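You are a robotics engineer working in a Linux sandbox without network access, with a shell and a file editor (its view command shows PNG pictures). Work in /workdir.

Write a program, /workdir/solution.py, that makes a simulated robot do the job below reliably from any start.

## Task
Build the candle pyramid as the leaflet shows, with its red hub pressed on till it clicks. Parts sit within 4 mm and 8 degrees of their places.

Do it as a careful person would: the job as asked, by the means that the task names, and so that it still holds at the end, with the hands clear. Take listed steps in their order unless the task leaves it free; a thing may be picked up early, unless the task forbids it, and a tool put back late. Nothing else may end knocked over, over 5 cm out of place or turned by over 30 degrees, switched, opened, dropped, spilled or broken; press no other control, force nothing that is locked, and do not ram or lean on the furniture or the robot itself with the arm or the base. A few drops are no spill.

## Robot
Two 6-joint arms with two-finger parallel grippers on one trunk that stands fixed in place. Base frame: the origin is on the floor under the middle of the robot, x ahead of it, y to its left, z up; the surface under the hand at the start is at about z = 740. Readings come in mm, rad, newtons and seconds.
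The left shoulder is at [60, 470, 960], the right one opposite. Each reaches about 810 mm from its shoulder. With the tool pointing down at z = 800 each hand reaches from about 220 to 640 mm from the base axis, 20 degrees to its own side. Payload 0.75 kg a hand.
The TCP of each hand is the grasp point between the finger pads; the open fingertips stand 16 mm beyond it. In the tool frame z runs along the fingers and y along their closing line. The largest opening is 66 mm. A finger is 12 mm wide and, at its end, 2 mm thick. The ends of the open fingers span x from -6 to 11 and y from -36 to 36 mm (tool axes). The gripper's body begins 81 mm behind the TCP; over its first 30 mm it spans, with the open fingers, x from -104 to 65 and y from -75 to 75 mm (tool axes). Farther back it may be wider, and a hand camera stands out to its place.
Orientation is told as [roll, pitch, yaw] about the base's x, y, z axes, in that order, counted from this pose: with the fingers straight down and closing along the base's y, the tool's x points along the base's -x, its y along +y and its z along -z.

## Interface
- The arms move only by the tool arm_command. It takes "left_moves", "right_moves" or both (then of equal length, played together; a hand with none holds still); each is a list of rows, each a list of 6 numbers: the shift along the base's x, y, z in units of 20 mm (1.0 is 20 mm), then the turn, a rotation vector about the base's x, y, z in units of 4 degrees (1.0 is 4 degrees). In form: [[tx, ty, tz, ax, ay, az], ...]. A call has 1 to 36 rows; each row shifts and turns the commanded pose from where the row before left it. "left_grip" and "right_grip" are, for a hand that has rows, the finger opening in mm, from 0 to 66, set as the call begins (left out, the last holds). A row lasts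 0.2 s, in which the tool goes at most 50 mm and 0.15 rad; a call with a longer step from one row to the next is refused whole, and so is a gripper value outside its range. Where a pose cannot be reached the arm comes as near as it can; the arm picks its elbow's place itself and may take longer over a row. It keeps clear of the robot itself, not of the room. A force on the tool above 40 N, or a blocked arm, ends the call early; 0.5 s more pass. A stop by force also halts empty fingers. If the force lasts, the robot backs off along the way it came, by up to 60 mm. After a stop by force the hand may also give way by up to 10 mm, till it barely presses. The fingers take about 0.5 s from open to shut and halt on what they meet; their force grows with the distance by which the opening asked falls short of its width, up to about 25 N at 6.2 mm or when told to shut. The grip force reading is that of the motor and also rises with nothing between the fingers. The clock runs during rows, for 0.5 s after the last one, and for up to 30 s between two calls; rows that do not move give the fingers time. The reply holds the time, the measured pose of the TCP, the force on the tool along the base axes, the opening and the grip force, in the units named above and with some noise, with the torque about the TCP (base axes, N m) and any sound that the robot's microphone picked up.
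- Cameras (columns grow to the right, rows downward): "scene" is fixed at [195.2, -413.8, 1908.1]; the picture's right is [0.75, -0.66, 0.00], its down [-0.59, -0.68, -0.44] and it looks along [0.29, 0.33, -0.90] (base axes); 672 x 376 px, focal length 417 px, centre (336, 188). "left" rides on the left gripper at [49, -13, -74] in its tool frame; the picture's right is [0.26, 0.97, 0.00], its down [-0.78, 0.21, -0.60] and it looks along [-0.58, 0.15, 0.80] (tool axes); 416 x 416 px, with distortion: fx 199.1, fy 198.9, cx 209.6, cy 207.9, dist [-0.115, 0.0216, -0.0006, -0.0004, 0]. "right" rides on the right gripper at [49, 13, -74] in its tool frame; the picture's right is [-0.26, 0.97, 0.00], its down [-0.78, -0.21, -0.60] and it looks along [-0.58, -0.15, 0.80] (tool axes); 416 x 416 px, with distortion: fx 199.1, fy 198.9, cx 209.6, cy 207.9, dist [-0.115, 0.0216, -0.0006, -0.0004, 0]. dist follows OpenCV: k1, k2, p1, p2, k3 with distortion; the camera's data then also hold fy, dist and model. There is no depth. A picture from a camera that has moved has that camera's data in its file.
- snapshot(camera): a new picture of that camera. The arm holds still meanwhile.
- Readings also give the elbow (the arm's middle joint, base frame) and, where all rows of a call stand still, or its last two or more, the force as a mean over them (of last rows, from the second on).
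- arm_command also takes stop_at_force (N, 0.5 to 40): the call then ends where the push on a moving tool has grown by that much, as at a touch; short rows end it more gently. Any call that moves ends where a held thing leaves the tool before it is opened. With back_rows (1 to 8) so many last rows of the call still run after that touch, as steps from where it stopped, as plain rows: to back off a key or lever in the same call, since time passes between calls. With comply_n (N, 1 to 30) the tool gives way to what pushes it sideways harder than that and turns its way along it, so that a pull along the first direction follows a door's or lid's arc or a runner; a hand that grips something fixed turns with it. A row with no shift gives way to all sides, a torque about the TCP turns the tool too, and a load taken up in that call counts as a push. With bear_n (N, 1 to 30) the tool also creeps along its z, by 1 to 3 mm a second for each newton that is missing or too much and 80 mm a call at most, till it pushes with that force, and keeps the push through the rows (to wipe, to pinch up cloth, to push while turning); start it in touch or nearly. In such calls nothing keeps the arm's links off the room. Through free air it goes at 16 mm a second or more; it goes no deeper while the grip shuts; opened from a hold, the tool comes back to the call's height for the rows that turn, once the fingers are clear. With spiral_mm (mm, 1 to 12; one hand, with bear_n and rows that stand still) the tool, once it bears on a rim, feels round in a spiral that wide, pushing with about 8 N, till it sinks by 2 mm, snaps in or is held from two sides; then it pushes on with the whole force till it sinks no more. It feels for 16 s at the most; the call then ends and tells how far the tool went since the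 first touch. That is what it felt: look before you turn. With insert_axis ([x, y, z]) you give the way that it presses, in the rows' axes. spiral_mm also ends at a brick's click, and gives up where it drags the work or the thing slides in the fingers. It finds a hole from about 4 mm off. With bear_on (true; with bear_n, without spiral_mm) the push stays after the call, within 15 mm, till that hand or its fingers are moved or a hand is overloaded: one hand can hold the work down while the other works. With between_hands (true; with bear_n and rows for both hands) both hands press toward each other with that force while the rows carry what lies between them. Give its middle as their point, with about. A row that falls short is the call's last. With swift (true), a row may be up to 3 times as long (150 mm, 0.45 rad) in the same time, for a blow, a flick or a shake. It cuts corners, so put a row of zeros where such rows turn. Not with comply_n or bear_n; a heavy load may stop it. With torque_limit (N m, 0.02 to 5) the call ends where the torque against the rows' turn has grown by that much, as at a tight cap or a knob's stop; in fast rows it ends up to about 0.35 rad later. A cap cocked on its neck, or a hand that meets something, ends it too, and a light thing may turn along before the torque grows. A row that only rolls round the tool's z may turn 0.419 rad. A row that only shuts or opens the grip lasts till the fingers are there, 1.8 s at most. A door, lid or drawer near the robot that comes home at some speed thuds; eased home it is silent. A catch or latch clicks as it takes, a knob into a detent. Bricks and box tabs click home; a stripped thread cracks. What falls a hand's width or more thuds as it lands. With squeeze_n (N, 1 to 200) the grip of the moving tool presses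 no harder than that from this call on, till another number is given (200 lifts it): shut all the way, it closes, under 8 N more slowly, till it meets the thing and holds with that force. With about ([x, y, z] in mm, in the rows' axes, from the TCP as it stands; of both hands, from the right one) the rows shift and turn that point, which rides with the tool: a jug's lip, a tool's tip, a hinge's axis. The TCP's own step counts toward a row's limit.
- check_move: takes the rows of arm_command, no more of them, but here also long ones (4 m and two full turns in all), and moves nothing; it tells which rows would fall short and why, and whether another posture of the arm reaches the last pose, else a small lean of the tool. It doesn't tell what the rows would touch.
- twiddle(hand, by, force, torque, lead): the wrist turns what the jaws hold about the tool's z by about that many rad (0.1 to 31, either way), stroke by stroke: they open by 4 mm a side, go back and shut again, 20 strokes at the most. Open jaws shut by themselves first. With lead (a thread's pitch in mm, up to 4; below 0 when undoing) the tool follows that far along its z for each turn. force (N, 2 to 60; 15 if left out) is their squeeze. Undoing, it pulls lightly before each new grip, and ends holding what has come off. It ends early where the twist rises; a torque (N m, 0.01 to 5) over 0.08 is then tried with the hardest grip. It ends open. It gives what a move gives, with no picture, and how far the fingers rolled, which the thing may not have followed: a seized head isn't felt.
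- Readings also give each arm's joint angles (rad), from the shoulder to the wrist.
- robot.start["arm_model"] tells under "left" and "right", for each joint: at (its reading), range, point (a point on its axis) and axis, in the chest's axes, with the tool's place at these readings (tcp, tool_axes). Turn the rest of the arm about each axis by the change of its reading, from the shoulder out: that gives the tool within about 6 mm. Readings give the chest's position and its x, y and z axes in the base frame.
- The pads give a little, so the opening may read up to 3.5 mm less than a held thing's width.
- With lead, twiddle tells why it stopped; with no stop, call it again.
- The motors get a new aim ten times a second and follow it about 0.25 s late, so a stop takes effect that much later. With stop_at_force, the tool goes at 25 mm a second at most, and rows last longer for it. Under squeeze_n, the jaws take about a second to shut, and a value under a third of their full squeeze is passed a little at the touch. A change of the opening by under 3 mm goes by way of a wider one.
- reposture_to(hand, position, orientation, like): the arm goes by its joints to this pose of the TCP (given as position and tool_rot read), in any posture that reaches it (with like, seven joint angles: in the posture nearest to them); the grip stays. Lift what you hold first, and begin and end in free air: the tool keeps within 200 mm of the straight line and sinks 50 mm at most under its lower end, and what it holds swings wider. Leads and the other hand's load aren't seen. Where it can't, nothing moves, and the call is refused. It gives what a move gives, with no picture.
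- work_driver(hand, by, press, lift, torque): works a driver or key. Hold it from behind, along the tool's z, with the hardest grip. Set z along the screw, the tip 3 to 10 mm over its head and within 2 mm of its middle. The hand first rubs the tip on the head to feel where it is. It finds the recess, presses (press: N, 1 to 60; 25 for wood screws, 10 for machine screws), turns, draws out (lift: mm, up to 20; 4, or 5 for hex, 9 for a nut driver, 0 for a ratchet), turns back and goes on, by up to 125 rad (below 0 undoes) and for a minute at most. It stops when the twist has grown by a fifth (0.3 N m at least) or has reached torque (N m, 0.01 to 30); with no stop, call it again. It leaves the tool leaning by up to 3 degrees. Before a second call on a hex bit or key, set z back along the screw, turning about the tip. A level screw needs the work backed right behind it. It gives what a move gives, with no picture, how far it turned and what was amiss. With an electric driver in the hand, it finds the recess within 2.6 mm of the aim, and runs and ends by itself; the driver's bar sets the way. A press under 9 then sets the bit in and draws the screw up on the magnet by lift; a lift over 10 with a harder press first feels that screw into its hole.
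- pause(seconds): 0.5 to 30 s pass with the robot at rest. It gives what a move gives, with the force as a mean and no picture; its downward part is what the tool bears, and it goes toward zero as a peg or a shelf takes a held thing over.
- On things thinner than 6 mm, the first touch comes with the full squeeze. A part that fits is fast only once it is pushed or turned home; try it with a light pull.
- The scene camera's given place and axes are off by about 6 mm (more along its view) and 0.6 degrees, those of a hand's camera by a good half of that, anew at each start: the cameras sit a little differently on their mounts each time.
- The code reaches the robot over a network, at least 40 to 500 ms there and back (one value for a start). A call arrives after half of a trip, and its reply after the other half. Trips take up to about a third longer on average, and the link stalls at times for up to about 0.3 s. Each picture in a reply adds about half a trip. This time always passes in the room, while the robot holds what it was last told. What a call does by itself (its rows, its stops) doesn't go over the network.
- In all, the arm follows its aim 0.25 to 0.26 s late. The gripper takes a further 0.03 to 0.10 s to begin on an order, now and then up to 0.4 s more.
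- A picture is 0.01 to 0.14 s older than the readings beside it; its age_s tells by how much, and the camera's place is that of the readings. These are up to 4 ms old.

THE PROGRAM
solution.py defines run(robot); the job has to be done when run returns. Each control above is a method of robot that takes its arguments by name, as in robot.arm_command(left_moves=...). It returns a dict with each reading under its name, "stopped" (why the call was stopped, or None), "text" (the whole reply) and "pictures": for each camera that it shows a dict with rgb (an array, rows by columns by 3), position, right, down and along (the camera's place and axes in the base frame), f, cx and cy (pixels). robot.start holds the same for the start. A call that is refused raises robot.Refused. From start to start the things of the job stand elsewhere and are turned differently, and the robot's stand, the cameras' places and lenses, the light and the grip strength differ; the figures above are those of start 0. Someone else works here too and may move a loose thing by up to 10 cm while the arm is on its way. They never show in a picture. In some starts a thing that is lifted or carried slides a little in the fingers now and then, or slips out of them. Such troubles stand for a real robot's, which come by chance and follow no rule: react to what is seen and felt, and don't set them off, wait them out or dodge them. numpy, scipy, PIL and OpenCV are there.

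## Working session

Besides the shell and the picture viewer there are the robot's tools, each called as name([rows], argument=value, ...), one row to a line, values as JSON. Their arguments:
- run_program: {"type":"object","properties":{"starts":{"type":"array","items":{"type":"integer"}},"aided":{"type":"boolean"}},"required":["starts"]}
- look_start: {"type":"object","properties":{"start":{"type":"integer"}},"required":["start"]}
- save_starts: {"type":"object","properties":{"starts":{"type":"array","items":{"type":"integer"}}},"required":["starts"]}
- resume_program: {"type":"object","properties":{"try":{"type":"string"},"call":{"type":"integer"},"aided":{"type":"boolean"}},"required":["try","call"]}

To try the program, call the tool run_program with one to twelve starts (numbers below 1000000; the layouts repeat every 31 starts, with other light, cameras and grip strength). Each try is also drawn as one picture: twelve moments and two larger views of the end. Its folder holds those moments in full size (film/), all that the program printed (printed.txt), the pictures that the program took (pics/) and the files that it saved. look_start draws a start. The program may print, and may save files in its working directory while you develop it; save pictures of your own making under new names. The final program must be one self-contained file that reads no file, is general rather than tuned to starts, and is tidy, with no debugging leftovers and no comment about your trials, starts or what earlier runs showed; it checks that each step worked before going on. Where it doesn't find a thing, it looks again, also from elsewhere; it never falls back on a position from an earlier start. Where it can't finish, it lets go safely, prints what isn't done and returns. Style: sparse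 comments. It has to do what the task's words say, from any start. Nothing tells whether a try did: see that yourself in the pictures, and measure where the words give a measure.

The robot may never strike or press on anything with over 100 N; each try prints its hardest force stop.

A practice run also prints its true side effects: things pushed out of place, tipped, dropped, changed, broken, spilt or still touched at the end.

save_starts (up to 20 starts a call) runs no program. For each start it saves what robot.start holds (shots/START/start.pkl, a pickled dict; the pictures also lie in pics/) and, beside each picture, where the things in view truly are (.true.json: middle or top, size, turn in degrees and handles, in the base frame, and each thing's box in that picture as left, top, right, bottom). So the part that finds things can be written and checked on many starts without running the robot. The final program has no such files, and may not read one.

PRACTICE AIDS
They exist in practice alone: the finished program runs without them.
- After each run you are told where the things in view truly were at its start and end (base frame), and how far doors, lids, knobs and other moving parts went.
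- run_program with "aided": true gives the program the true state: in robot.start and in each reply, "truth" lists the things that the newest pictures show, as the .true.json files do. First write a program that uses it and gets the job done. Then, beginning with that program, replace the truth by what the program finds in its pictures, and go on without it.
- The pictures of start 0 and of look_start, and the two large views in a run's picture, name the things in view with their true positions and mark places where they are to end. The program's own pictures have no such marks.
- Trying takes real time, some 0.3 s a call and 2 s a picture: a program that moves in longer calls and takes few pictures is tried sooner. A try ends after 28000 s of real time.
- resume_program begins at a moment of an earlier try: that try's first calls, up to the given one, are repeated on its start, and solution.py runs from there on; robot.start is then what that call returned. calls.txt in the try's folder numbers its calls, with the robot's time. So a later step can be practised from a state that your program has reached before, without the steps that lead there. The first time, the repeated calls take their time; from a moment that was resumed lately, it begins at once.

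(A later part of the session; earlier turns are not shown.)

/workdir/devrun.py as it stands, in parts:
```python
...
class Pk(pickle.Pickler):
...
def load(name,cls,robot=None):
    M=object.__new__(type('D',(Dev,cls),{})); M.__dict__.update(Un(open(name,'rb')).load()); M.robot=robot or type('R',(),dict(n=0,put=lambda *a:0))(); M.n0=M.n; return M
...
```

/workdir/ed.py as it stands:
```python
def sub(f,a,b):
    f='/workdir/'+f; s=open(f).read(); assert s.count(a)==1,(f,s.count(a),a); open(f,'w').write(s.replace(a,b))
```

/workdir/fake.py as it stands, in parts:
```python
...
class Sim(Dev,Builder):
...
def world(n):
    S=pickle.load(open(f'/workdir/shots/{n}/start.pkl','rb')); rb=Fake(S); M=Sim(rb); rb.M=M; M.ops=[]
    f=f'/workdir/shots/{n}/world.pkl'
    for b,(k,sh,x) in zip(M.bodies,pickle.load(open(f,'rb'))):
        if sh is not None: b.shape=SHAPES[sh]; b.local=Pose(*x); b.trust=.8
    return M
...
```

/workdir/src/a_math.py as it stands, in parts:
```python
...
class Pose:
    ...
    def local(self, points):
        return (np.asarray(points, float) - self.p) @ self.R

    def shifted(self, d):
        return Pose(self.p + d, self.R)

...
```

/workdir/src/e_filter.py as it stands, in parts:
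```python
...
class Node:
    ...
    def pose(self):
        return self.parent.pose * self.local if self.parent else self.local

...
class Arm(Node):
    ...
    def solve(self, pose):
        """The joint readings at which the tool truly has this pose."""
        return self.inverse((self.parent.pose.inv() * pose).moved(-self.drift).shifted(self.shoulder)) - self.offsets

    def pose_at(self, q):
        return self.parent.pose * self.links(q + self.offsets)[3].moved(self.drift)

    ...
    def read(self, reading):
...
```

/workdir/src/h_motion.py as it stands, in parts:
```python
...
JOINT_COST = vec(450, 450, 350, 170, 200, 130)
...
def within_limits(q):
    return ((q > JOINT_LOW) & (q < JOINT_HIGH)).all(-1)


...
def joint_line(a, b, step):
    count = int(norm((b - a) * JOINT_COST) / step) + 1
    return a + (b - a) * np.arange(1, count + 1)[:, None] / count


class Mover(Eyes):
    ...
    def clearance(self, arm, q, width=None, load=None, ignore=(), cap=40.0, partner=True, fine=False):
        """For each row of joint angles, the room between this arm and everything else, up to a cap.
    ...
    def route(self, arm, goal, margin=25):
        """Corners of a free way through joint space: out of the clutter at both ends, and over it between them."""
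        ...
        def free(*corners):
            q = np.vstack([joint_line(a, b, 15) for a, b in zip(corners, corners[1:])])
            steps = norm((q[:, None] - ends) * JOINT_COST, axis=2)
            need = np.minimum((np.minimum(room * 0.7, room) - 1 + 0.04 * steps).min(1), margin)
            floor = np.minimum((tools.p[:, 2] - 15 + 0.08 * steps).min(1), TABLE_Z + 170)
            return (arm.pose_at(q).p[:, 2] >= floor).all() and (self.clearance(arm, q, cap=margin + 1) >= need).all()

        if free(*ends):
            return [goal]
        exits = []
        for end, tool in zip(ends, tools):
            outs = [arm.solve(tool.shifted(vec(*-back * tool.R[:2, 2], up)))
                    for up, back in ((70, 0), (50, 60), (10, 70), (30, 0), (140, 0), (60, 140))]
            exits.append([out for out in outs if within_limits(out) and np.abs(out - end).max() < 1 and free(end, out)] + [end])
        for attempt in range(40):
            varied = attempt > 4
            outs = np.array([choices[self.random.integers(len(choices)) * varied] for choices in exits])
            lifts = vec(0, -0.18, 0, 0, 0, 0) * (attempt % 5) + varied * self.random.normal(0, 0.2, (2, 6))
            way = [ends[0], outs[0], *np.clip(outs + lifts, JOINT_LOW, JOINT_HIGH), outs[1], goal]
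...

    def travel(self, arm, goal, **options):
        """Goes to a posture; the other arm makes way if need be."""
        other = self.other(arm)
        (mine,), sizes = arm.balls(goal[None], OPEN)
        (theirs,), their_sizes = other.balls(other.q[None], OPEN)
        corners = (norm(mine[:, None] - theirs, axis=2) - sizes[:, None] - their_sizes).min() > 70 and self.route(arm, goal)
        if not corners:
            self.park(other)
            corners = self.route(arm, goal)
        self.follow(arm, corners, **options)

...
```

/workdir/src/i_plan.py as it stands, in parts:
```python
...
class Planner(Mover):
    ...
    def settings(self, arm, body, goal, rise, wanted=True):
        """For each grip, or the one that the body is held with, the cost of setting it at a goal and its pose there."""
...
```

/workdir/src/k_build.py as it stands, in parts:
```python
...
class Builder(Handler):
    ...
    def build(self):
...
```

```bash
cd /workdir && cat src/k_build.py; cat fake.py; cat mkworld.py; cat dev.py; cat o.sh
```

```text
# ---------------------------------------------------------------- the job

class Builder(Handler):
    def __init__(self, robot):
        super().__init__(robot)
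        self.passed_on, self.setbacks, self.just_turned = [], 0, False

    def next_step(self):
        return next((kind for kind in STEPS if self.free_seats(kind)), None)

    def audit(self):
        """Takes back the parts that have left their seats or sit badly."""
        for body in self.bodies:
            if body.seat and body.trust < 0:
                self.lose(body)
            elif body.seat and body.kind in ("tree", "candle", "vane") and body.failures < 3:
                if norm(body.seat.local(body.local.p) * (0.7, 0.7, 1)) > 3.5 or body.local.tilt() > 9 * DEG:
                    self.log("sits badly", body.kind, body.seat.local(body.local.p), body.local.tilt() / DEG)  #DEV
                    body.seat = None
                    body.failures += 1

    def find(self, bodies):
        """Makes sure that the base and at least one of these bodies are known."""
        needed = [body for body in [self.base, *bodies] if body.lost]
        if needed:
            self.thorough = True
            for arm in self.arms.values():
                self.park(arm)
            self.discover(self.look("scene"), LANDMARKS)
            self.search(needed, 3 if any(not body.lost for body in bodies) and not self.base.lost else 12)
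        if self.base.lost or all(body.lost for body in bodies) and self.free_seats(bodies[0].kind):
            self.setbacks += 2
            raise Trouble("not found")

    def move_base(self):
        """Brings a base that stands too far off for one arm to a free place between both."""
        places = self.base_sites()
        options = []
        for arm in self.arms.values():
            costs, grips = self.takings(arm, self.base)
            for cost, place in places[:6]:
                total = cost + costs + self.settings(arm, self.base, place, 30, np.isfinite(costs))[0]
                options.append((total.min(), arm, grips[total.argmin()]))
        best = cheapest(options)
        if best:
            self.pick(best[1], self.base, best[2])
            self.put_down(best[1], places)
        return bool(best)

    def stage(self, sources):
        """Takes up a part that no arm can seat from where it is; it will be put down in a better place."""
        best = cheapest((costs.min() + 0.5 * body.failures, arm, body, grips[costs.argmin()])
                        for arm in self.arms.values() for body in sources for costs, grips in [self.takings(arm, body)])
        if not best:
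            raise Trouble("out of reach")
        _, arm, body, grip = best
        body.failures += 1
        self.pick(arm, body, grip)

    def deliver(self, arm):
        """Seats the held part, or else turns the rotor for it or puts it down."""
        body = arm.held
        if body is self.base:
            return self.put_down(arm, [(cost, Pose(place.p, turn_onto(place.R[:, 2], EZ) @ place.R)) for cost, place in self.base_sites()])
        self.find([body])
        best = None
        if body.kind == self.next_step() and self.setbacks % 3 < 2:
            for turning in {False, self.can_turn(body.kind)}:
                best = best or cheapest((costs[0], seat, angle) for (_, seat, angle), costs in self.seatings(body, {arm: True}, turning).items())
        if not best:
            self.put_down(arm, self.stopovers(arm))
        elif best[2]:
            self.turn_rotor(best[2])
        else:
            self.insert(arm, best[1])

    def advance(self, kind):
        """One piece of work toward seating the next part of this kind."""
        self.find([body for body in self.of_kind(kind) if not body.seat])
        if kind != self.next_step():
            return
        if kind == "turntable" and self.remoteness(self.base.pose.p) > 0 and self.base.failures < 2:
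            self.base.failures += 1
            if self.move_base():
                return
        loose = [body for body in self.of_kind(kind) if not body.seat and not body.lost]
        # A seat beyond one arm's reach can be filled by the other arm from a seat that both reach.
        seated = [body for body in self.of_kind(kind) if body.seat and kind in ("pillar", "candle") and body not in self.passed_on]
        plans = self.plan(kind, loose + seated, False) if loose else []
        if loose and self.can_turn(kind) and not any(plan[0] < 2 or self.just_turned for plan in plans):
            plans = self.plan(kind, loose, True)
        self.log(kind, [(round(float(p[0]), 2), p[1].name, round(p[5] / DEG)) for p in plans])  #DEV
        if not plans:
            return self.stage(loose)
        _, arm, body, grip, seat, angle = (min if kind in ROTOR else max)(plans, key=lambda plan: plan[0])
        self.just_turned = bool(angle)
        if angle:
            return self.turn_rotor(angle)
        if body.seat:
            self.passed_on.append(body)
        self.log("take", body.pose.p.round(), body.pose.tilt() / DEG, "grip", grip(PAD).round(), np.arccos(-grip.R[2, 2]) / DEG)  #DEV
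        body.failures += 1
        self.pick(arm, body, grip)
        self.insert(arm, seat)
        body.failures -= 1

    def withdraw(self):
        """Gets both hands clear after something went wrong."""
        self.floor = TABLE_Z
        for arm in self.arms.values():
            with contextlib.suppress(Trouble, self.robot.Refused):
                self.relax(arm)
            with contextlib.suppress(Trouble, self.robot.Refused):
                if self.clearance(arm, arm.q[None])[0] < 20:
                    if arm.held:
                        self.slide(arm, arm.pose.shifted(EZ * PARTS[arm.held.kind].rise), 5, free=False)
                    else:
                        self.let_go(arm, max(arm.width, 19))

    def review(self):
        """Looks at the whole pyramid from both sides."""
        for arm in self.arms.values():
            self.park(arm)
        for arm in self.arms.values():
            self.view(arm, self.base.pose((0, 0, 130)), 290, 30 * DEG)
            self.look(arm.name)
            self.park(arm)

    def build(self):
        record, rounds, reviewed = 0, 0, False
        with contextlib.suppress(Trouble, self.robot.Refused):
            self.survey()
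        while rounds < 20 and self.setbacks < 9:
            self.checkpoint()  #DEV
            self.audit()
            holder = next((arm for arm in self.arms.values() if arm.held), None)
            kind, seated = self.next_step(), sum(bool(body.seat) for body in self.bodies)
            if seated > record:
                record, rounds, self.setbacks = seated, 0, 0
            rounds += 1
            self.unrest = min(0.4 * self.setbacks, 1.5)
            try:
                if holder:
                    self.deliver(holder)
                elif kind:
                    reviewed = False
                    self.advance(kind)
                elif reviewed:
                    return
                else:
                    self.review()
                    reviewed = True
            except (Trouble, self.robot.Refused) as trouble:
                print(f"{kind or 'last look'}: {trouble}; trying again")
                self.setbacks += 1
                self.withdraw()

    def finish(self):
        """Puts down what is still held, clears the hands and tells how far the job got."""
        for arm in self.arms.values():
            for _ in range(3):
                with contextlib.suppress(Trouble, self.robot.Refused):
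                    if arm.held:
                        self.put_down(arm, self.base_sites() if arm.held is self.base else self.stopovers(arm))
                    self.park(arm)
        missing = [f"{len(self.free_seats(kind))} x {kind}" for kind in STEPS if self.free_seats(kind)]
        print("Not in place: " + ", ".join(missing) if missing else "The pyramid is built.")


def run(robot):
    builder = Builder(robot)
    builder.build()
    builder.finish()
"fake.py layouts...: the whole job with a perfect kinematic robot and no pictures"
from devrun import *
import types
class Fake:
    class Refused(Exception): pass
    def __init__(s,start): s.start=start; s.n=0; s.t=0; s.r=dict(start,stopped=None,text=''); s.truth=None
    def put(s,x): pass
    def arm_command(s,**k):
        s.n+=1; M=s.M
        for h in HANDS:
            if h+'_moves' in k:
                a=M.arms[h]; s.t+=.2*len(k[h+'_moves'])+.9; assert len(k[h+'_moves'])<=36
                q=a.aim-a.sag-a.way*a.friction if np.abs(k[h+'_moves']).any() else a.q
                s.r[h+'_joint angles']=np.insert(q,2,0)
                if h+'_grip' in k: s.r[h+'_width']=k[h+'_grip'] or PARTS[M.want_kind].thickness
        s.r['heard']='snap' if M.want_kind=='hub' and M.tag.startswith('set') and M.heard_ok() else None; s.r['time']=s.t
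        return dict(s.r)
class Sim(Dev,Builder):
    want_kind=None; tag=''; pics=0
    def heard_ok(s): b=s.of_kind('hub')[0]; return s.rotor.pose.local(b.pose.p)[2]<196
    def pick(s,arm,body,grip): s.want_kind=body.kind; s.ops.append(arm.name[0].upper()+body.kind[:2]); super().pick(arm,body,grip)
    def turn_rotor(s,a): s.ops.append('T%d'%round(a/DEG)); s.want_kind='turntable'; super().turn_rotor(a)
    def put_down(s,a,p): s.ops.append('down'); super().put_down(a,p)
    def look(s,*a): s.pics+=1; return types.SimpleNamespace(fits={})
    def discover(s,*a): pass
    def survey(s):
        for a in s.arms.values(): s.park(a)
    def search(s,*a): pass
    def checkpoint(s): pass
    def report(s,*a): pass
    def hear(s): return ''
    def log(s,*a):
        if V: Dev.log(s,*a)
def world(n):
    S=pickle.load(open(f'/workdir/shots/{n}/start.pkl','rb')); rb=Fake(S); M=Sim(rb); rb.M=M; M.ops=[]
    f=f'/workdir/shots/{n}/world.pkl'
    for b,(k,sh,x) in zip(M.bodies,pickle.load(open(f,'rb'))):
        if sh is not None: b.shape=SHAPES[sh]; b.local=Pose(*x); b.trust=.8
    return M
V=os.environ.get('V')
if __name__=='__main__':
    for n in sys.argv[1:]:
        M=world(n); t=time.process_time(); b0=M.base.pose.p
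        try: M.build(); M.finish()
        except Exception: traceback.print_exc()
        print(n,' '.join(M.ops),'| base moved %d calls %d pics %d t %d cpu %d'%(norm(M.base.pose.p-b0),M.robot.n,M.pics,M.robot.t,time.process_time()-t),flush=True)
from devrun import *
def save(n,M): pickle.dump([(b.kind,None if b.lost else SHAPES.index(b.shape),pr(b.pose)) for b in M.bodies],open(f'/workdir/shots/{n}/world.pkl','wb'))
for run in sys.argv[1:]:
    f=min(glob.glob(f'runs/{run}/ck_*.pkl'),key=lambda f:int(f.split('_')[-1][:-4])); M=load(f,Builder); save(int(run.split('start')[1])%31,M); print(run,[b.kind for b in M.bodies if b.lost])
import os,pickle,glob,json,sys,time
os.environ['OMP_NUM_THREADS']=os.environ['OPENBLAS_NUM_THREADS']='1'
for _f in sorted(glob.glob('/workdir/src/*.py')): exec(compile(open(_f).read(),_f,'exec'))
from mont import mont
np.set_printoptions(precision=2,suppress=True,linewidth=200)
NAMES='TABLE WOOD DARK BRASS CREAM RED GREEN RACK BLACK PALE ANY'.split()
PAL=np.array([(128,128,128),(40,100,220),(255,0,255),(0,200,255),(170,255,255),(0,0,255),(0,200,0),(30,40,100),(0,0,0),(255,255,255),(255,128,0)],np.uint8)
def rough_table():
    axis=((np.arange(LEVELS)+0.5)/LEVELS)**2*2.8
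    x=colour_features(np.stack(np.meshgrid(axis,axis,axis,indexing='ij'),-1).reshape(-1,3))
    G=[(TABLE,(0,0,-.1),(.13,.13,.4)),(WOOD,(1.15,-.8,-.45),(.25,.35,.3)),(DARK,(.5,-.3,-1.9),(.6,.5,.5)),(BRASS,(.6,-2.2,-.5),(.4,.8,.7)),(CREAM,(.15,-.55,.3),(.15,.25,.25)),
       (RED,(3,-.2,-.8),(.8,.5,.5)),(GREEN,(-1.1,-1,-.8),(.5,.5,.5)),(RACK,(1,-.6,-1.2),(.3,.35,.35)),(BLACK,(0,0,-2),(.25,.25,.7)),(PALE,(0,0,.55),(.15,.15,.15))]
    P=np.zeros((len(x),10))
    for m,mu,s in G: P[:,m]=(1+(((x-mu)/s)**2).sum(1)/6)**-4.5/np.prod(s)**.5
    P/=P.sum(1,keepdims=True)
    P[:,DARK]=P[:,BLACK]=P[:,DARK]+P[:,BLACK]
    return P.astype(np.float32)
def snaps(f):
    "list of (picture, last reading) from an exploration log"
    L=pickle.load(open(f,'rb')); out=[]; r=L[0][2]
    for e in L:
        if 'left_position' in e[2]: r=e[2]
        if e[0] in('snapshot','start'):
            for n,d in e[2]['pictures'].items():
                p=Picture(n,d); p.reading=r; p.truth=e[2].get('truth'); out.append(p)
    for n in ('left','right','scene'):
        W=[w for w in (p.table_colour() for p in out if p.name==n) if w is not None]
        for p in out:
            if p.name==n and W: p.white=np.median(W,0)
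    return out
def bgr(p): return np.ascontiguousarray(p.rgb[...,::-1].astype(np.uint8))
def seg(p): return PAL[Picture.materials.argmax(1)[p.classify(p.rgb)]]
def draw(p,outs=(),s=2,crop=None,pts=None,found=True,flip=True):
    im=cv2.resize(bgr(p),None,fx=s,fy=s,interpolation=cv2.INTER_CUBIC)
    def dot(uv,c,r=1):
        for u,v in uv: cv2.circle(im,(int(((u+.5)*s-.5)*16),int(((v+.5)*s-.5)*16)),int(r*16),c,-1,cv2.LINE_AA,4)
    for o in outs:
        dot(p.pixels(o.flat),(255,255,0),0.9)
        if found and hasattr(o,'offsets'): dot(p.pixels(o.flat+o.normals*o.offsets[0][:,None]/p.f[0])[o.strength[0]>0],(255,0,255),0.6)
    if pts is not None: dot(p.project(pts),(0,255,0),1.5)
    if crop is not None:
        u,v,r=crop; im=cv2.getRectSubPix(im,(int(2*r*s),int(2*r*s)),(float(u*s),float(v*s)))
    return cv2.rotate(im,cv2.ROTATE_180) if p.name!='scene' and flip else im
def shift_search(p,scene,idx,rng=30):
    "coarse: turn the camera so that the solids' outlines meet their colours"
    sc=np.zeros((2*rng+1,2*rng+1)); pad=rng+4
    for k in idx:
        o=Outline(p,scene,k,5)
        for m in set(o.inner):
            if m==DARK: continue
            c=np.pad(cv2.GaussianBlur(p.chance(*((WOOD,RACK) if m in(WOOD,RACK) else (m,))),(0,0),1),pad,mode='edge'); s=o.inner==m
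            for sg in (-1,1):
                for u,v in p.pixels(o.flat[s]+sg*3*o.normals[s]/p.f[0]).round().astype(int):
                    sc-=sg*c[v+pad-rng:v+pad+rng+1,u+pad-rng:u+pad+rng+1]
    v,u=np.unravel_index(sc.argmax(),sc.shape)
    c=scene[idx[0]][1].p; uv=p.project(c); a,b=p.rays([uv,uv+(u-rng,v-rng)])
    p.pose=Pose(p.pose.p,turn_onto(b,a)@p.pose.R)
def fit_cam(p,scene,idx,sched=(8,5,3,2),sig=(15,15,15,.08,.08,.08)):
    for reach in sched:
        O=[Outline(p,scene,k) for k in idx]
        for o in O: o.search(p,reach)
        for it in range(4):
            H=np.diag(1/np.array(sig)**2); g=H@p.told.twist_to(p.pose); rs=[]
            for o,k in zip(O,idx):
                r,w,J=o.misfit(p.pose,scene[k][1],p.f[0],max(0.8,reach/(1.2+it)))
                J=-J@lever(scene[k][1].p-p.pose.p); w=w*2; H+=J.T*w@J; g+=J.T@(w*r); rs+=list(r[w>0])
            p.pose=p.pose.moved(-np.linalg.solve(H,g))
    p.cov=np.linalg.inv(H); p.outs=O; rs=np.abs(rs)
    return (rs<1).sum(),sum(len(o.points) for o in O),np.median(rs) if len(rs) else 9
def rectify(p,pose,half,px=4,centre=(0,0)):
    a=(np.arange(int(2*half*px))+.5)/px-half
    X,Y=np.meshgrid(a+centre[0],-a+centre[1])
    return np.ascontiguousarray(np.clip(p.sample(p.project(pose(np.stack([X,Y,0*X],-1)))),0,255).astype(np.uint8)[...,::-1])
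def grid(im,half,px,centre=(0,0),step=10):
    im=im.copy(); n=im.shape[0]
    for a in np.arange(-400,400,step):
        u=int(round((a-centre[0]+half)*px)); v=int(round((half-(a-centre[1]))*px))
        if 0<=u<n: im[::3,u]=(255,255,0); cv2.putText(im,str(a),(u+1,12),0,.35,(255,255,0))
        if 0<=v<n: im[v,::3]=(255,255,0); cv2.putText(im,str(a),(1,v-2),0,.35,(255,255,0))
    return im
def truth_pose(t):
    return Pose([*t['centre'][:2],t['foot_top_z'][0]],rot_z(t['yaw']*DEG))
class FakeRobot:
    def __init__(s,start): s.start=start
def from_truth(E,truth,kinds=None,sig=.4):
    SH=dict(base=BASE,pillar=PILLAR,yoke=YOKE)
    for t in truth:
        k=t['name'].split()[-1].rstrip('0123456789')
        if k in SH and t['tilt']<1:
            E.bodies.append(Body(E.known,k,SH[k],truth_pose(t)*Pose([0,-18*(k=='yoke'),0]),variances((sig,sig,.2),(.05,.05,sig)if k!='pillar' else .5)))
def replay(run,setup=from_truth,verbose=False):
    L=pickle.load(open(f'/workdir/runs/{run}/log.pkl','rb')); E=Eyes(FakeRobot(L[0][2])); E.truth=L[0][2].get('truth'); setup(E,E.truth); P=[]
    for e in L:
        if 'left_position' in e[2]:
            for a in E.arms.values(): a.read(e[2])
        if e[0] in('snapshot','start'):
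            for n,d in e[2]['pictures'].items():
                t=time.time(); p=E.develop(n,d); before=p.pose; E.study(p); p.scene=E.scene(); P.append(p); p.arms={k:(a.pose,a.width,a.q) for k,a in E.arms.items()}
                p.sig=np.sqrt(np.diag(E.cameras[n].slopes()@E.known.cov@E.cameras[n].slopes().T))
                if verbose: print(len(P)-1,n,'%.2fs'%(time.time()-t),before.twist_to(p.pose)/U6,' '.join('%s:%d/%.2f/%.0f'%(getattr(b,'kind','fing')[:4],f.count,f.support,getattr(f,'surprise',-1)) for b,f in p.fits.items() if f.count))
    return E,P
U6=np.array([1,1,1,DEG,DEG,DEG])
def show(p,s=2,**k): return draw(p,[f.outline for f in p.fits.values() if f.count],s,**k)
def sheet(ims,name='a',cols=4):
    h=max(i.shape[0] for i in ims); w=max(i.shape[1] for i in ims)
    ims=[np.pad(i,((0,h-i.shape[0]),(0,w-i.shape[1]),(0,0))) for i in ims]; ims+=[0*ims[0]]*(-len(ims)%cols)
    cv2.imwrite(f'/workdir/v/{name}.png',np.vstack([np.hstack(ims[i:i+cols]) for i in range(0,len(ims),cols)]))
def cal(run):
    T,D=pickle.load(open(f'/workdir/cal_{run}.pkl','rb')); P=[]
    for d in D:
        p=Picture.__new__(Picture); p.__dict__.update(d); p.pose=p.told=Pose(*d['pose']); p.rgb=p.rgb.astype(np.float32); P.append(p)
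    return {t['name'].split()[-1]:t for t in T},P
def gam(im,g=.6): return (255*(im/255.)**g).astype(np.uint8)
def tool_of(p,h): a=p.arms[h]; return Pose(a[0],a[1])
def side(p,pose,half,px,c,step=10):
    d=p.pose.p-pose.p; z=pose.R[:,2]; n=unit(d-z*(d@z)); pl=Pose(pose.p,np.array([cross(z,n),z,n]).T)
    return grid(gam(rectify(p,pl,half,px,c),.8),half,px,c,step)
def top(p,pose,half,px,c=(0,0),step=10): return grid(gam(rectify(p,pose,half,px,c),.7),half,px,c,step)
SHAPES=[BASE,LEAFLET,YOKE,HUB,TURNTABLE,PILLAR,TREE,CANDLE,VANE,*RACKS]
def rundir(run): return glob.glob(f'/workdir/runs/{run}')[0]
def stream(run):
    f=open(rundir(run)+'/log.pks','rb'); L=[]
    while True:
        try: L.append(pickle.load(f))
        except Exception: return L
def files(run,L):
    F=sorted(glob.glob(rundir(run)+'/pics/*.png'),key=lambda f:int(os.path.basename(f).split('_')[0])); out={}
    for n in ('left','right','scene'):
        I=[i for i,e in enumerate(L) if n in (e[2].get('pictures') or {})]; G=[f for f in F if f.endswith(n+'.png')]
        for i,f in zip(I[::-1],G[::-1]) if len(G)>=len(I) else zip(I,G): out[i,n]=f
    return out
def calls(run):
    "the calls of a run, with their pictures"
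    L=[e for e in stream(run) if e[0]!='pic']; F=files(run,L)
    for i,e in enumerate(L):
        for n,d in (e[2].get('pictures') or {}).items():
            im=cv2.imread(F[i,n])
            if im is not None: d['rgb']=im[...,::-1]
    return L
def pics(run,want=None):
    "pictures of a run with the estimate of their time"
    S=stream(run); L=[e for e in S if e[0]!='pic']; out={}; F=files(run,L)
    for _,i,r in (e for e in S if e[0]=='pic'):
        if (i,r['name']) not in F or want is not None and not want(i,r): continue
        out[i,r['name']]=r
    P=[]
    for (i,n),r in out.items():
        p=Picture(n,dict(L[i][2]['pictures'][n],rgb=cv2.imread(F[i,n])[...,::-1]))
        p.i=i; p.pose=Pose(*r['pose']); p.white=r['white']; p.r=r; p.tag=r['tag']; p.truth=L[i][2].get('truth')
        p.bodies=[(k,None if s is None else SHAPES[s],Pose(*x),lost,par) for k,s,x,lost,par in r['bodies']]
        p.solids=[(s,x) for k,s,x,lost,par in p.bodies if s and not lost]
        for a,w,q in r['arms'].values(): p.solids+=[(fingers(w),Pose(*a)),(hand_body(w),Pose(*a))]
        P.append(p)
    return P
def overlay(p,s=1,crop=None,dots=True,flip=True):
    im=cv2.resize(gam(bgr(p),.8),None,fx=s,fy=s,interpolation=cv2.INTER_CUBIC)
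    for k,(n,sup,sur,x,flat) in p.r['fits'].items():
        if n and dots:
            for u,v in p.pixels(flat): cv2.circle(im,(int(((u+.5)*s-.5)*16),int(((v+.5)*s-.5)*16)),12,(255,255,0) if sup>.55 else (255,0,255),-1,cv2.LINE_AA,4)
    if crop is not None: u,v,r=crop; im=cv2.getRectSubPix(im,(int(2*r*s),int(2*r*s)),(float(u*s),float(v*s)))
    if p.name!='scene' and flip: im=cv2.rotate(im,cv2.ROTATE_180)
    cv2.putText(im,f'{p.i}{p.name[0]} {p.tag}',(2,14),0,.5,(0,255,255),1); return im
def plan(solids,name=''):
    im=np.full((330,700,3),90,np.uint8)
    for s,x in solids:
        for pc in s.pieces:
            c=x(pc.corners()); uv=np.stack([(650-c[:,1])/2,(800-c[:,0])/2],1).round().astype(np.int32); col=PAL[int(np.ravel(pc.material)[0])].tolist()
            cv2.fillConvexPoly(im,cv2.convexHull(uv),col)
    cv2.putText(im,name,(2,14),0,.5,(0,255,255),1); return im
#!/bin/bash
# o.sh run [from-pattern]
sed -n "/${2:-^unsure}/,\$p" runs/$1/out.txt | grep -v '^  \|^Trace' | sed 's/np\.[a-z0-9]*//g' | cut -c1-${3:-200}
```

```bash
cd /workdir && (time V=1 python fake.py 0 > /tmp/f0.txt 2>&1); tail -30 /tmp/f0.txt | cut -c1-220
```

```text
313 closed 8 [-0.  0.  0.  0. -0. -0.]
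314 lifted 8 [0. 0. 0. 0. 0. 0.]
324 sits vane after 1 [ 0.05  0.11 -2.57] 0.06 0.4
324 vane []
327 at grip [-0.  0.  0. -0.  0.  0.]
329 closed 8 [-0.  0.  0. -0.  0.  0.]
330 lifted 8 [0. 0. 0. 0. 0. 0.]
330 put down vane 20.57 [337.  -7. 756.] 36.0
vane: no free way; trying again
333 put down vane 3.2 [335. -42. 756.] 36.0
vane: no free way; trying again
335 put down vane 20.59 [380. 192. 753.] 75.0
vane: no free way; trying again
337 put down vane 21.08 [356.  86. 753.] 75.0
vane: no free way; trying again
339 put down vane 6.05 [328. -29. 756.] 36.0
vane: no free way; trying again
341 put down vane 3.37 [ 329. -107.  756.] 36.0
vane: no free way; trying again
343 put down vane 6.25 [328.   9. 756.] 36.0
vane: no free way; trying again
345 put down vane 3.81 [346. -54. 756.] 36.0
vane: no free way; trying again
347 put down vane 5.44 [318. -96. 756.] 36.0
vane: no free way; trying again
349 put down vane 5.63 [ 329. -145.  756.] 36.0
349 put down vane 4.33 [321. -17. 756.] 36.0
349 put down vane 4.32 [ 304. -122.  756.] 36.0
Not in place: 1 x vane
0 Rtu Ltr Ltr T-80 Ltr Rpi Rpi Rpi Ryo Lca Rca Lca Lca Rhu Lva Lva Lva Lva T-60 Lva Lva down down down down down down down down down down down down | base moved 0 calls 349 pics 264 t 963 cpu 95
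real	1m37.901s
user	1m36.110s
sys	0m0.461s
```

```bash
cd /workdir && cat > t38.py <<'E'
from fake import *
class Stop(Exception): pass
M=world(0)
orig=Sim.put_down
def pd(s,a,p):
    d=dict(s.__dict__); d.pop('robot'); d['n']=0; d['places']=p; Pk(open('/tmp/st.pkl','wb')).dump(d); raise Stop
Sim.put_down=pd
try: M.build()
except Stop: pass
E
python t38.py; cat > t39.py <<'E'
from fake import *
M=load('/tmp/st.pkl',Builder)
arm=M.arms['left']; body=arm.held
print(arm.q, JOINT_LOW, JOINT_HIGH, M.clearance(arm,arm.q[None]), arm.pose.p)
for cost,place in sorted(M.places,key=lambda c:c[0])[:4]:
    c,poses=M.settings(arm,body,place,30)
    goal=arm.solve((poses[0]*body.local.inv()).shifted(EZ*30))
    print(cost,c,goal,M.clearance(arm,goal[None]),arm.pose_at(goal).p)
    q=joint_line(arm.q,goal,40)
    print(M.clearance(arm,q).round()); print(arm.pose_at(q).p[:,2].round())
    print(M.route(arm,goal))
print(M.route(arm,arm.ready))
E
python t39.py
```

```text
[ 0.45  0.95  0.96  0.17  0.78 -1.39] [-3.   -1.75  0.45 -2.95  0.25 -2.95] [3.   1.17 3.   2.95 2.12 2.95] [26.42] [634.95 167.29 808.49]
20.0 [0.57] [ 1.16  0.72  1.47 -0.48  0.57 -0.15] [29.34] [334.95 -29.99 797.94]
[ 17.  -8. -30. -44. -23. -39. -40. -34. -13.  16.  29.]
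[806. 803. 801. 800. 799. 798. 797. 797. 797. 798. 798.]
None
20.0 [1.17] [ 1.27  0.87  1.18 -0.52  1.25  2.53] [14.91] [302.84   4.83 797.26]
[ 16.   7. -15. -25. -36. -42. -23. -33. -41. -35. -24. -17.  -7.  -0.  13.  23.  15.]
[804. 800. 796. 793. 790. 787. 786. 784. 784. 783. 784. 785. 786. 788. 791. 794. 797.]
None
20.0 [0.9] [ 0.22  0.55  1.81  0.51  1.09 -1.79] [23.03] [406.48 304.18 797.26]
[31. 23. 18. 14. 10. -2. -8. -6.  7. 23.]
[802. 796. 792. 789. 787. 787. 788. 790. 793. 797.]
[array([ 0.02,  0.69,  0.89,  0.39,  0.83, -1.27]), array([ 0.14, -0.03,  2.31,  0.59,  1.14, -1.72]), array([ 0.22,  0.55,  1.81,  0.51,  1.09, -1.79]), array([ 0.22,  0.55,  1.81,  0.51,  1.09, -1.79])]
20.0 [0.93] [ 0.42  0.63  1.65  0.53  1.11 -1.66] [23.8] [405.11 216.88 797.26]
[30. 20.  7.  4. -0. -2.  7. 24.]
[801. 795. 791. 789. 788. 789. 793. 797.]
None
[array([-0.02,  0.86,  0.87,  0.33,  0.83, -1.37]), array([-0.13, -0.42,  1.93,  0.03,  1.43, -0.13]), array([-0.13, -0.42,  1.93,  0.03,  1.43, -0.13])]
```

```bash
cd /workdir && python - <<'E'
from ed import sub
s=open('src/h_motion.py').read()
a=s.index("        exits = []\n"); b=s.index("    def travel(self")
new='''        sides = []
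        for end, tool in zip(ends, tools):
            outs = [arm.solve(tool.shifted(vec(*-back * tool.R[:2, 2], up)))
                    for up, back in ((70, 0), (50, 60), (10, 70), (30, 0), (140, 0), (60, 140))]
            sides.append([[end, out] for out in outs if within_limits(out) and np.abs(out - end).max() < 1 and free(end, out)] + [[end]])
        for attempt in range(90):
            mine, theirs = sides[attempt % 2], sides[1 - attempt % 2]
            if attempt < 8:
                way, step = mine[0], vec(0, -0.18, 0, 0, 0, 0) * (attempt // 2)
            else:
                way = mine[self.random.integers(len(mine))]
                step = (arm.ready - way[-1]) * self.random.uniform(-0.2, 1) + self.random.normal(0, 0.2, 6)
            corner = np.clip(way[-1] + step, JOINT_LOW, JOINT_HIGH)
            if free(way[-1], corner):
                mine.append(way + [corner])
                for other in (theirs[-1], min(theirs, key=lambda other: norm((other[-1] - corner) * JOINT_COST))):
                    if free(corner, other[-1]):
                        way = (mine[-1] + other[::-1])[::1 - 2 * (attempt % 2)]
                        for k in range(len(way) - 2, 0, -1):
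                            if free(way[k - 1], way[k + 1]):
                                del way[k]
                        return way[1:]
        return None

'''
open('src/h_motion.py','w').write(s[:a]+new+s[b:])
E
time python t39.py | grep -v '^\[ *[-0-9]' | cut -c1-250
```

```text
20.0 [0.57] [ 1.16  0.72  1.47 -0.48  0.57 -0.15] [29.34] [334.95 -29.99 797.94]
[array([-0.04,  0.53,  1.05,  0.03,  0.85, -1.09]), array([ 1.78,  0.01,  1.48, -0.64,  0.84, -0.1 ]), array([ 1.19,  0.55,  1.58, -0.46,  0.63, -0.15]), array([ 1.16,  0.72,  1.47, -0.48,  0.57, -0.15])]
20.0 [1.17] [ 1.27  0.87  1.18 -0.52  1.25  2.53] [14.91] [302.84   4.83 797.26]
[array([ 0.14,  0.78,  0.73,  0.13,  1.04, -1.4 ]), array([ 0.06, -0.39,  1.99,  0.54,  1.65, -0.58]), array([ 1.29,  0.5 ,  1.28, -0.41,  1.57,  2.55]), array([ 1.27,  0.87,  1.18, -0.52,  1.25,  2.53])]
20.0 [0.9] [ 0.22  0.55  1.81  0.51  1.09 -1.79] [23.03] [406.48 304.18 797.26]
[array([ 0.09,  0.52,  1.62,  0.42,  1.34, -1.78]), array([ 0.22,  0.55,  1.81,  0.51,  1.09, -1.79])]
20.0 [0.93] [ 0.42  0.63  1.65  0.53  1.11 -1.66] [23.8] [405.11 216.88 797.26]
[array([-0.26, -0.05,  1.87, -0.07,  1.44, -0.6 ]), array([ 0.42,  0.63,  1.65,  0.53,  1.11, -1.66])]
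[array([-0.29, -0.1 ,  1.74,  0.32,  1.45, -0.34]), array([-0.13, -0.42,  1.93,  0.03,  1.43, -0.13])]
real	0m4.945s
user	0m4.737s
sys	0m0.112s
```

```bash
cd /workdir && (V=1 python fake.py 0 > /tmp/f0.txt 2>&1 &  V=1 python fake.py 2 > /tmp/f2.txt 2>&1; wait); tail -12 /tmp/f0.txt | cut -c1-220;  tail -12 /tmp/f2.txt | cut -c1-220
```

```text
vane: no free way; trying again
327 put down vane 3.55 [ 321. -117.  756.] 36.0
334 vane [(3.13, 'right', -80)]
344 turned right -80.0 [ -0.01   0.     0.     0.    -0.   -80.  ]
344 vane [(2.52, 'right', 0)]
344 take [ 321. -117.  756.] 35.99 grip [3. 0. 5.] 30.0
348 at grip [ 0.  0.  0. -0.  0.  0.]
350 closed 8 [ 0.  0.  0. -0.  0.  0.]
351 lifted 8 [0. 0. 0. 0. 0. 0.]
360 sits vane after 1 [ 0.06  0.13 -3.04] 0.04 0.4
The pyramid is built.
0 Rtu Ltr Ltr T-80 Ltr Rpi Rpi Rpi Ryo Lca Rca Lca Lca Rhu Lva Lva Lva Lva T-60 Lva Lva down down T-80 Rva | base moved 0 calls 366 pics 285 t 1022 cpu 51
33 sits tree after 1 [-0.2   0.05  0.5 ] 0.03 0.4
35 tree [(1.05, 'left', 0)]
35 take [240.  22. 740.] 0.07 grip [ 3. -2. 18.] 45.0
38 at grip [-0. -0. -0.  0.  0. -0.]
40 closed 27 [-0. -0. -0.  0.  0. -0.]
41 lifted 27 [0. 0. 0. 0. 0. 0.]
49 sits tree after 1 [-0.21  0.03  0.53] 0.04 0.4
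tree: not found; trying again
tree: not found; trying again
tree: not found; trying again
Not in place: 1 x tree, 3 x pillar, 1 x yoke, 3 x candle, 1 x hub, 6 x vane
2 Rtu Ltr Ltr | base moved 0 calls 57 pics 43 t 148 cpu 3
```

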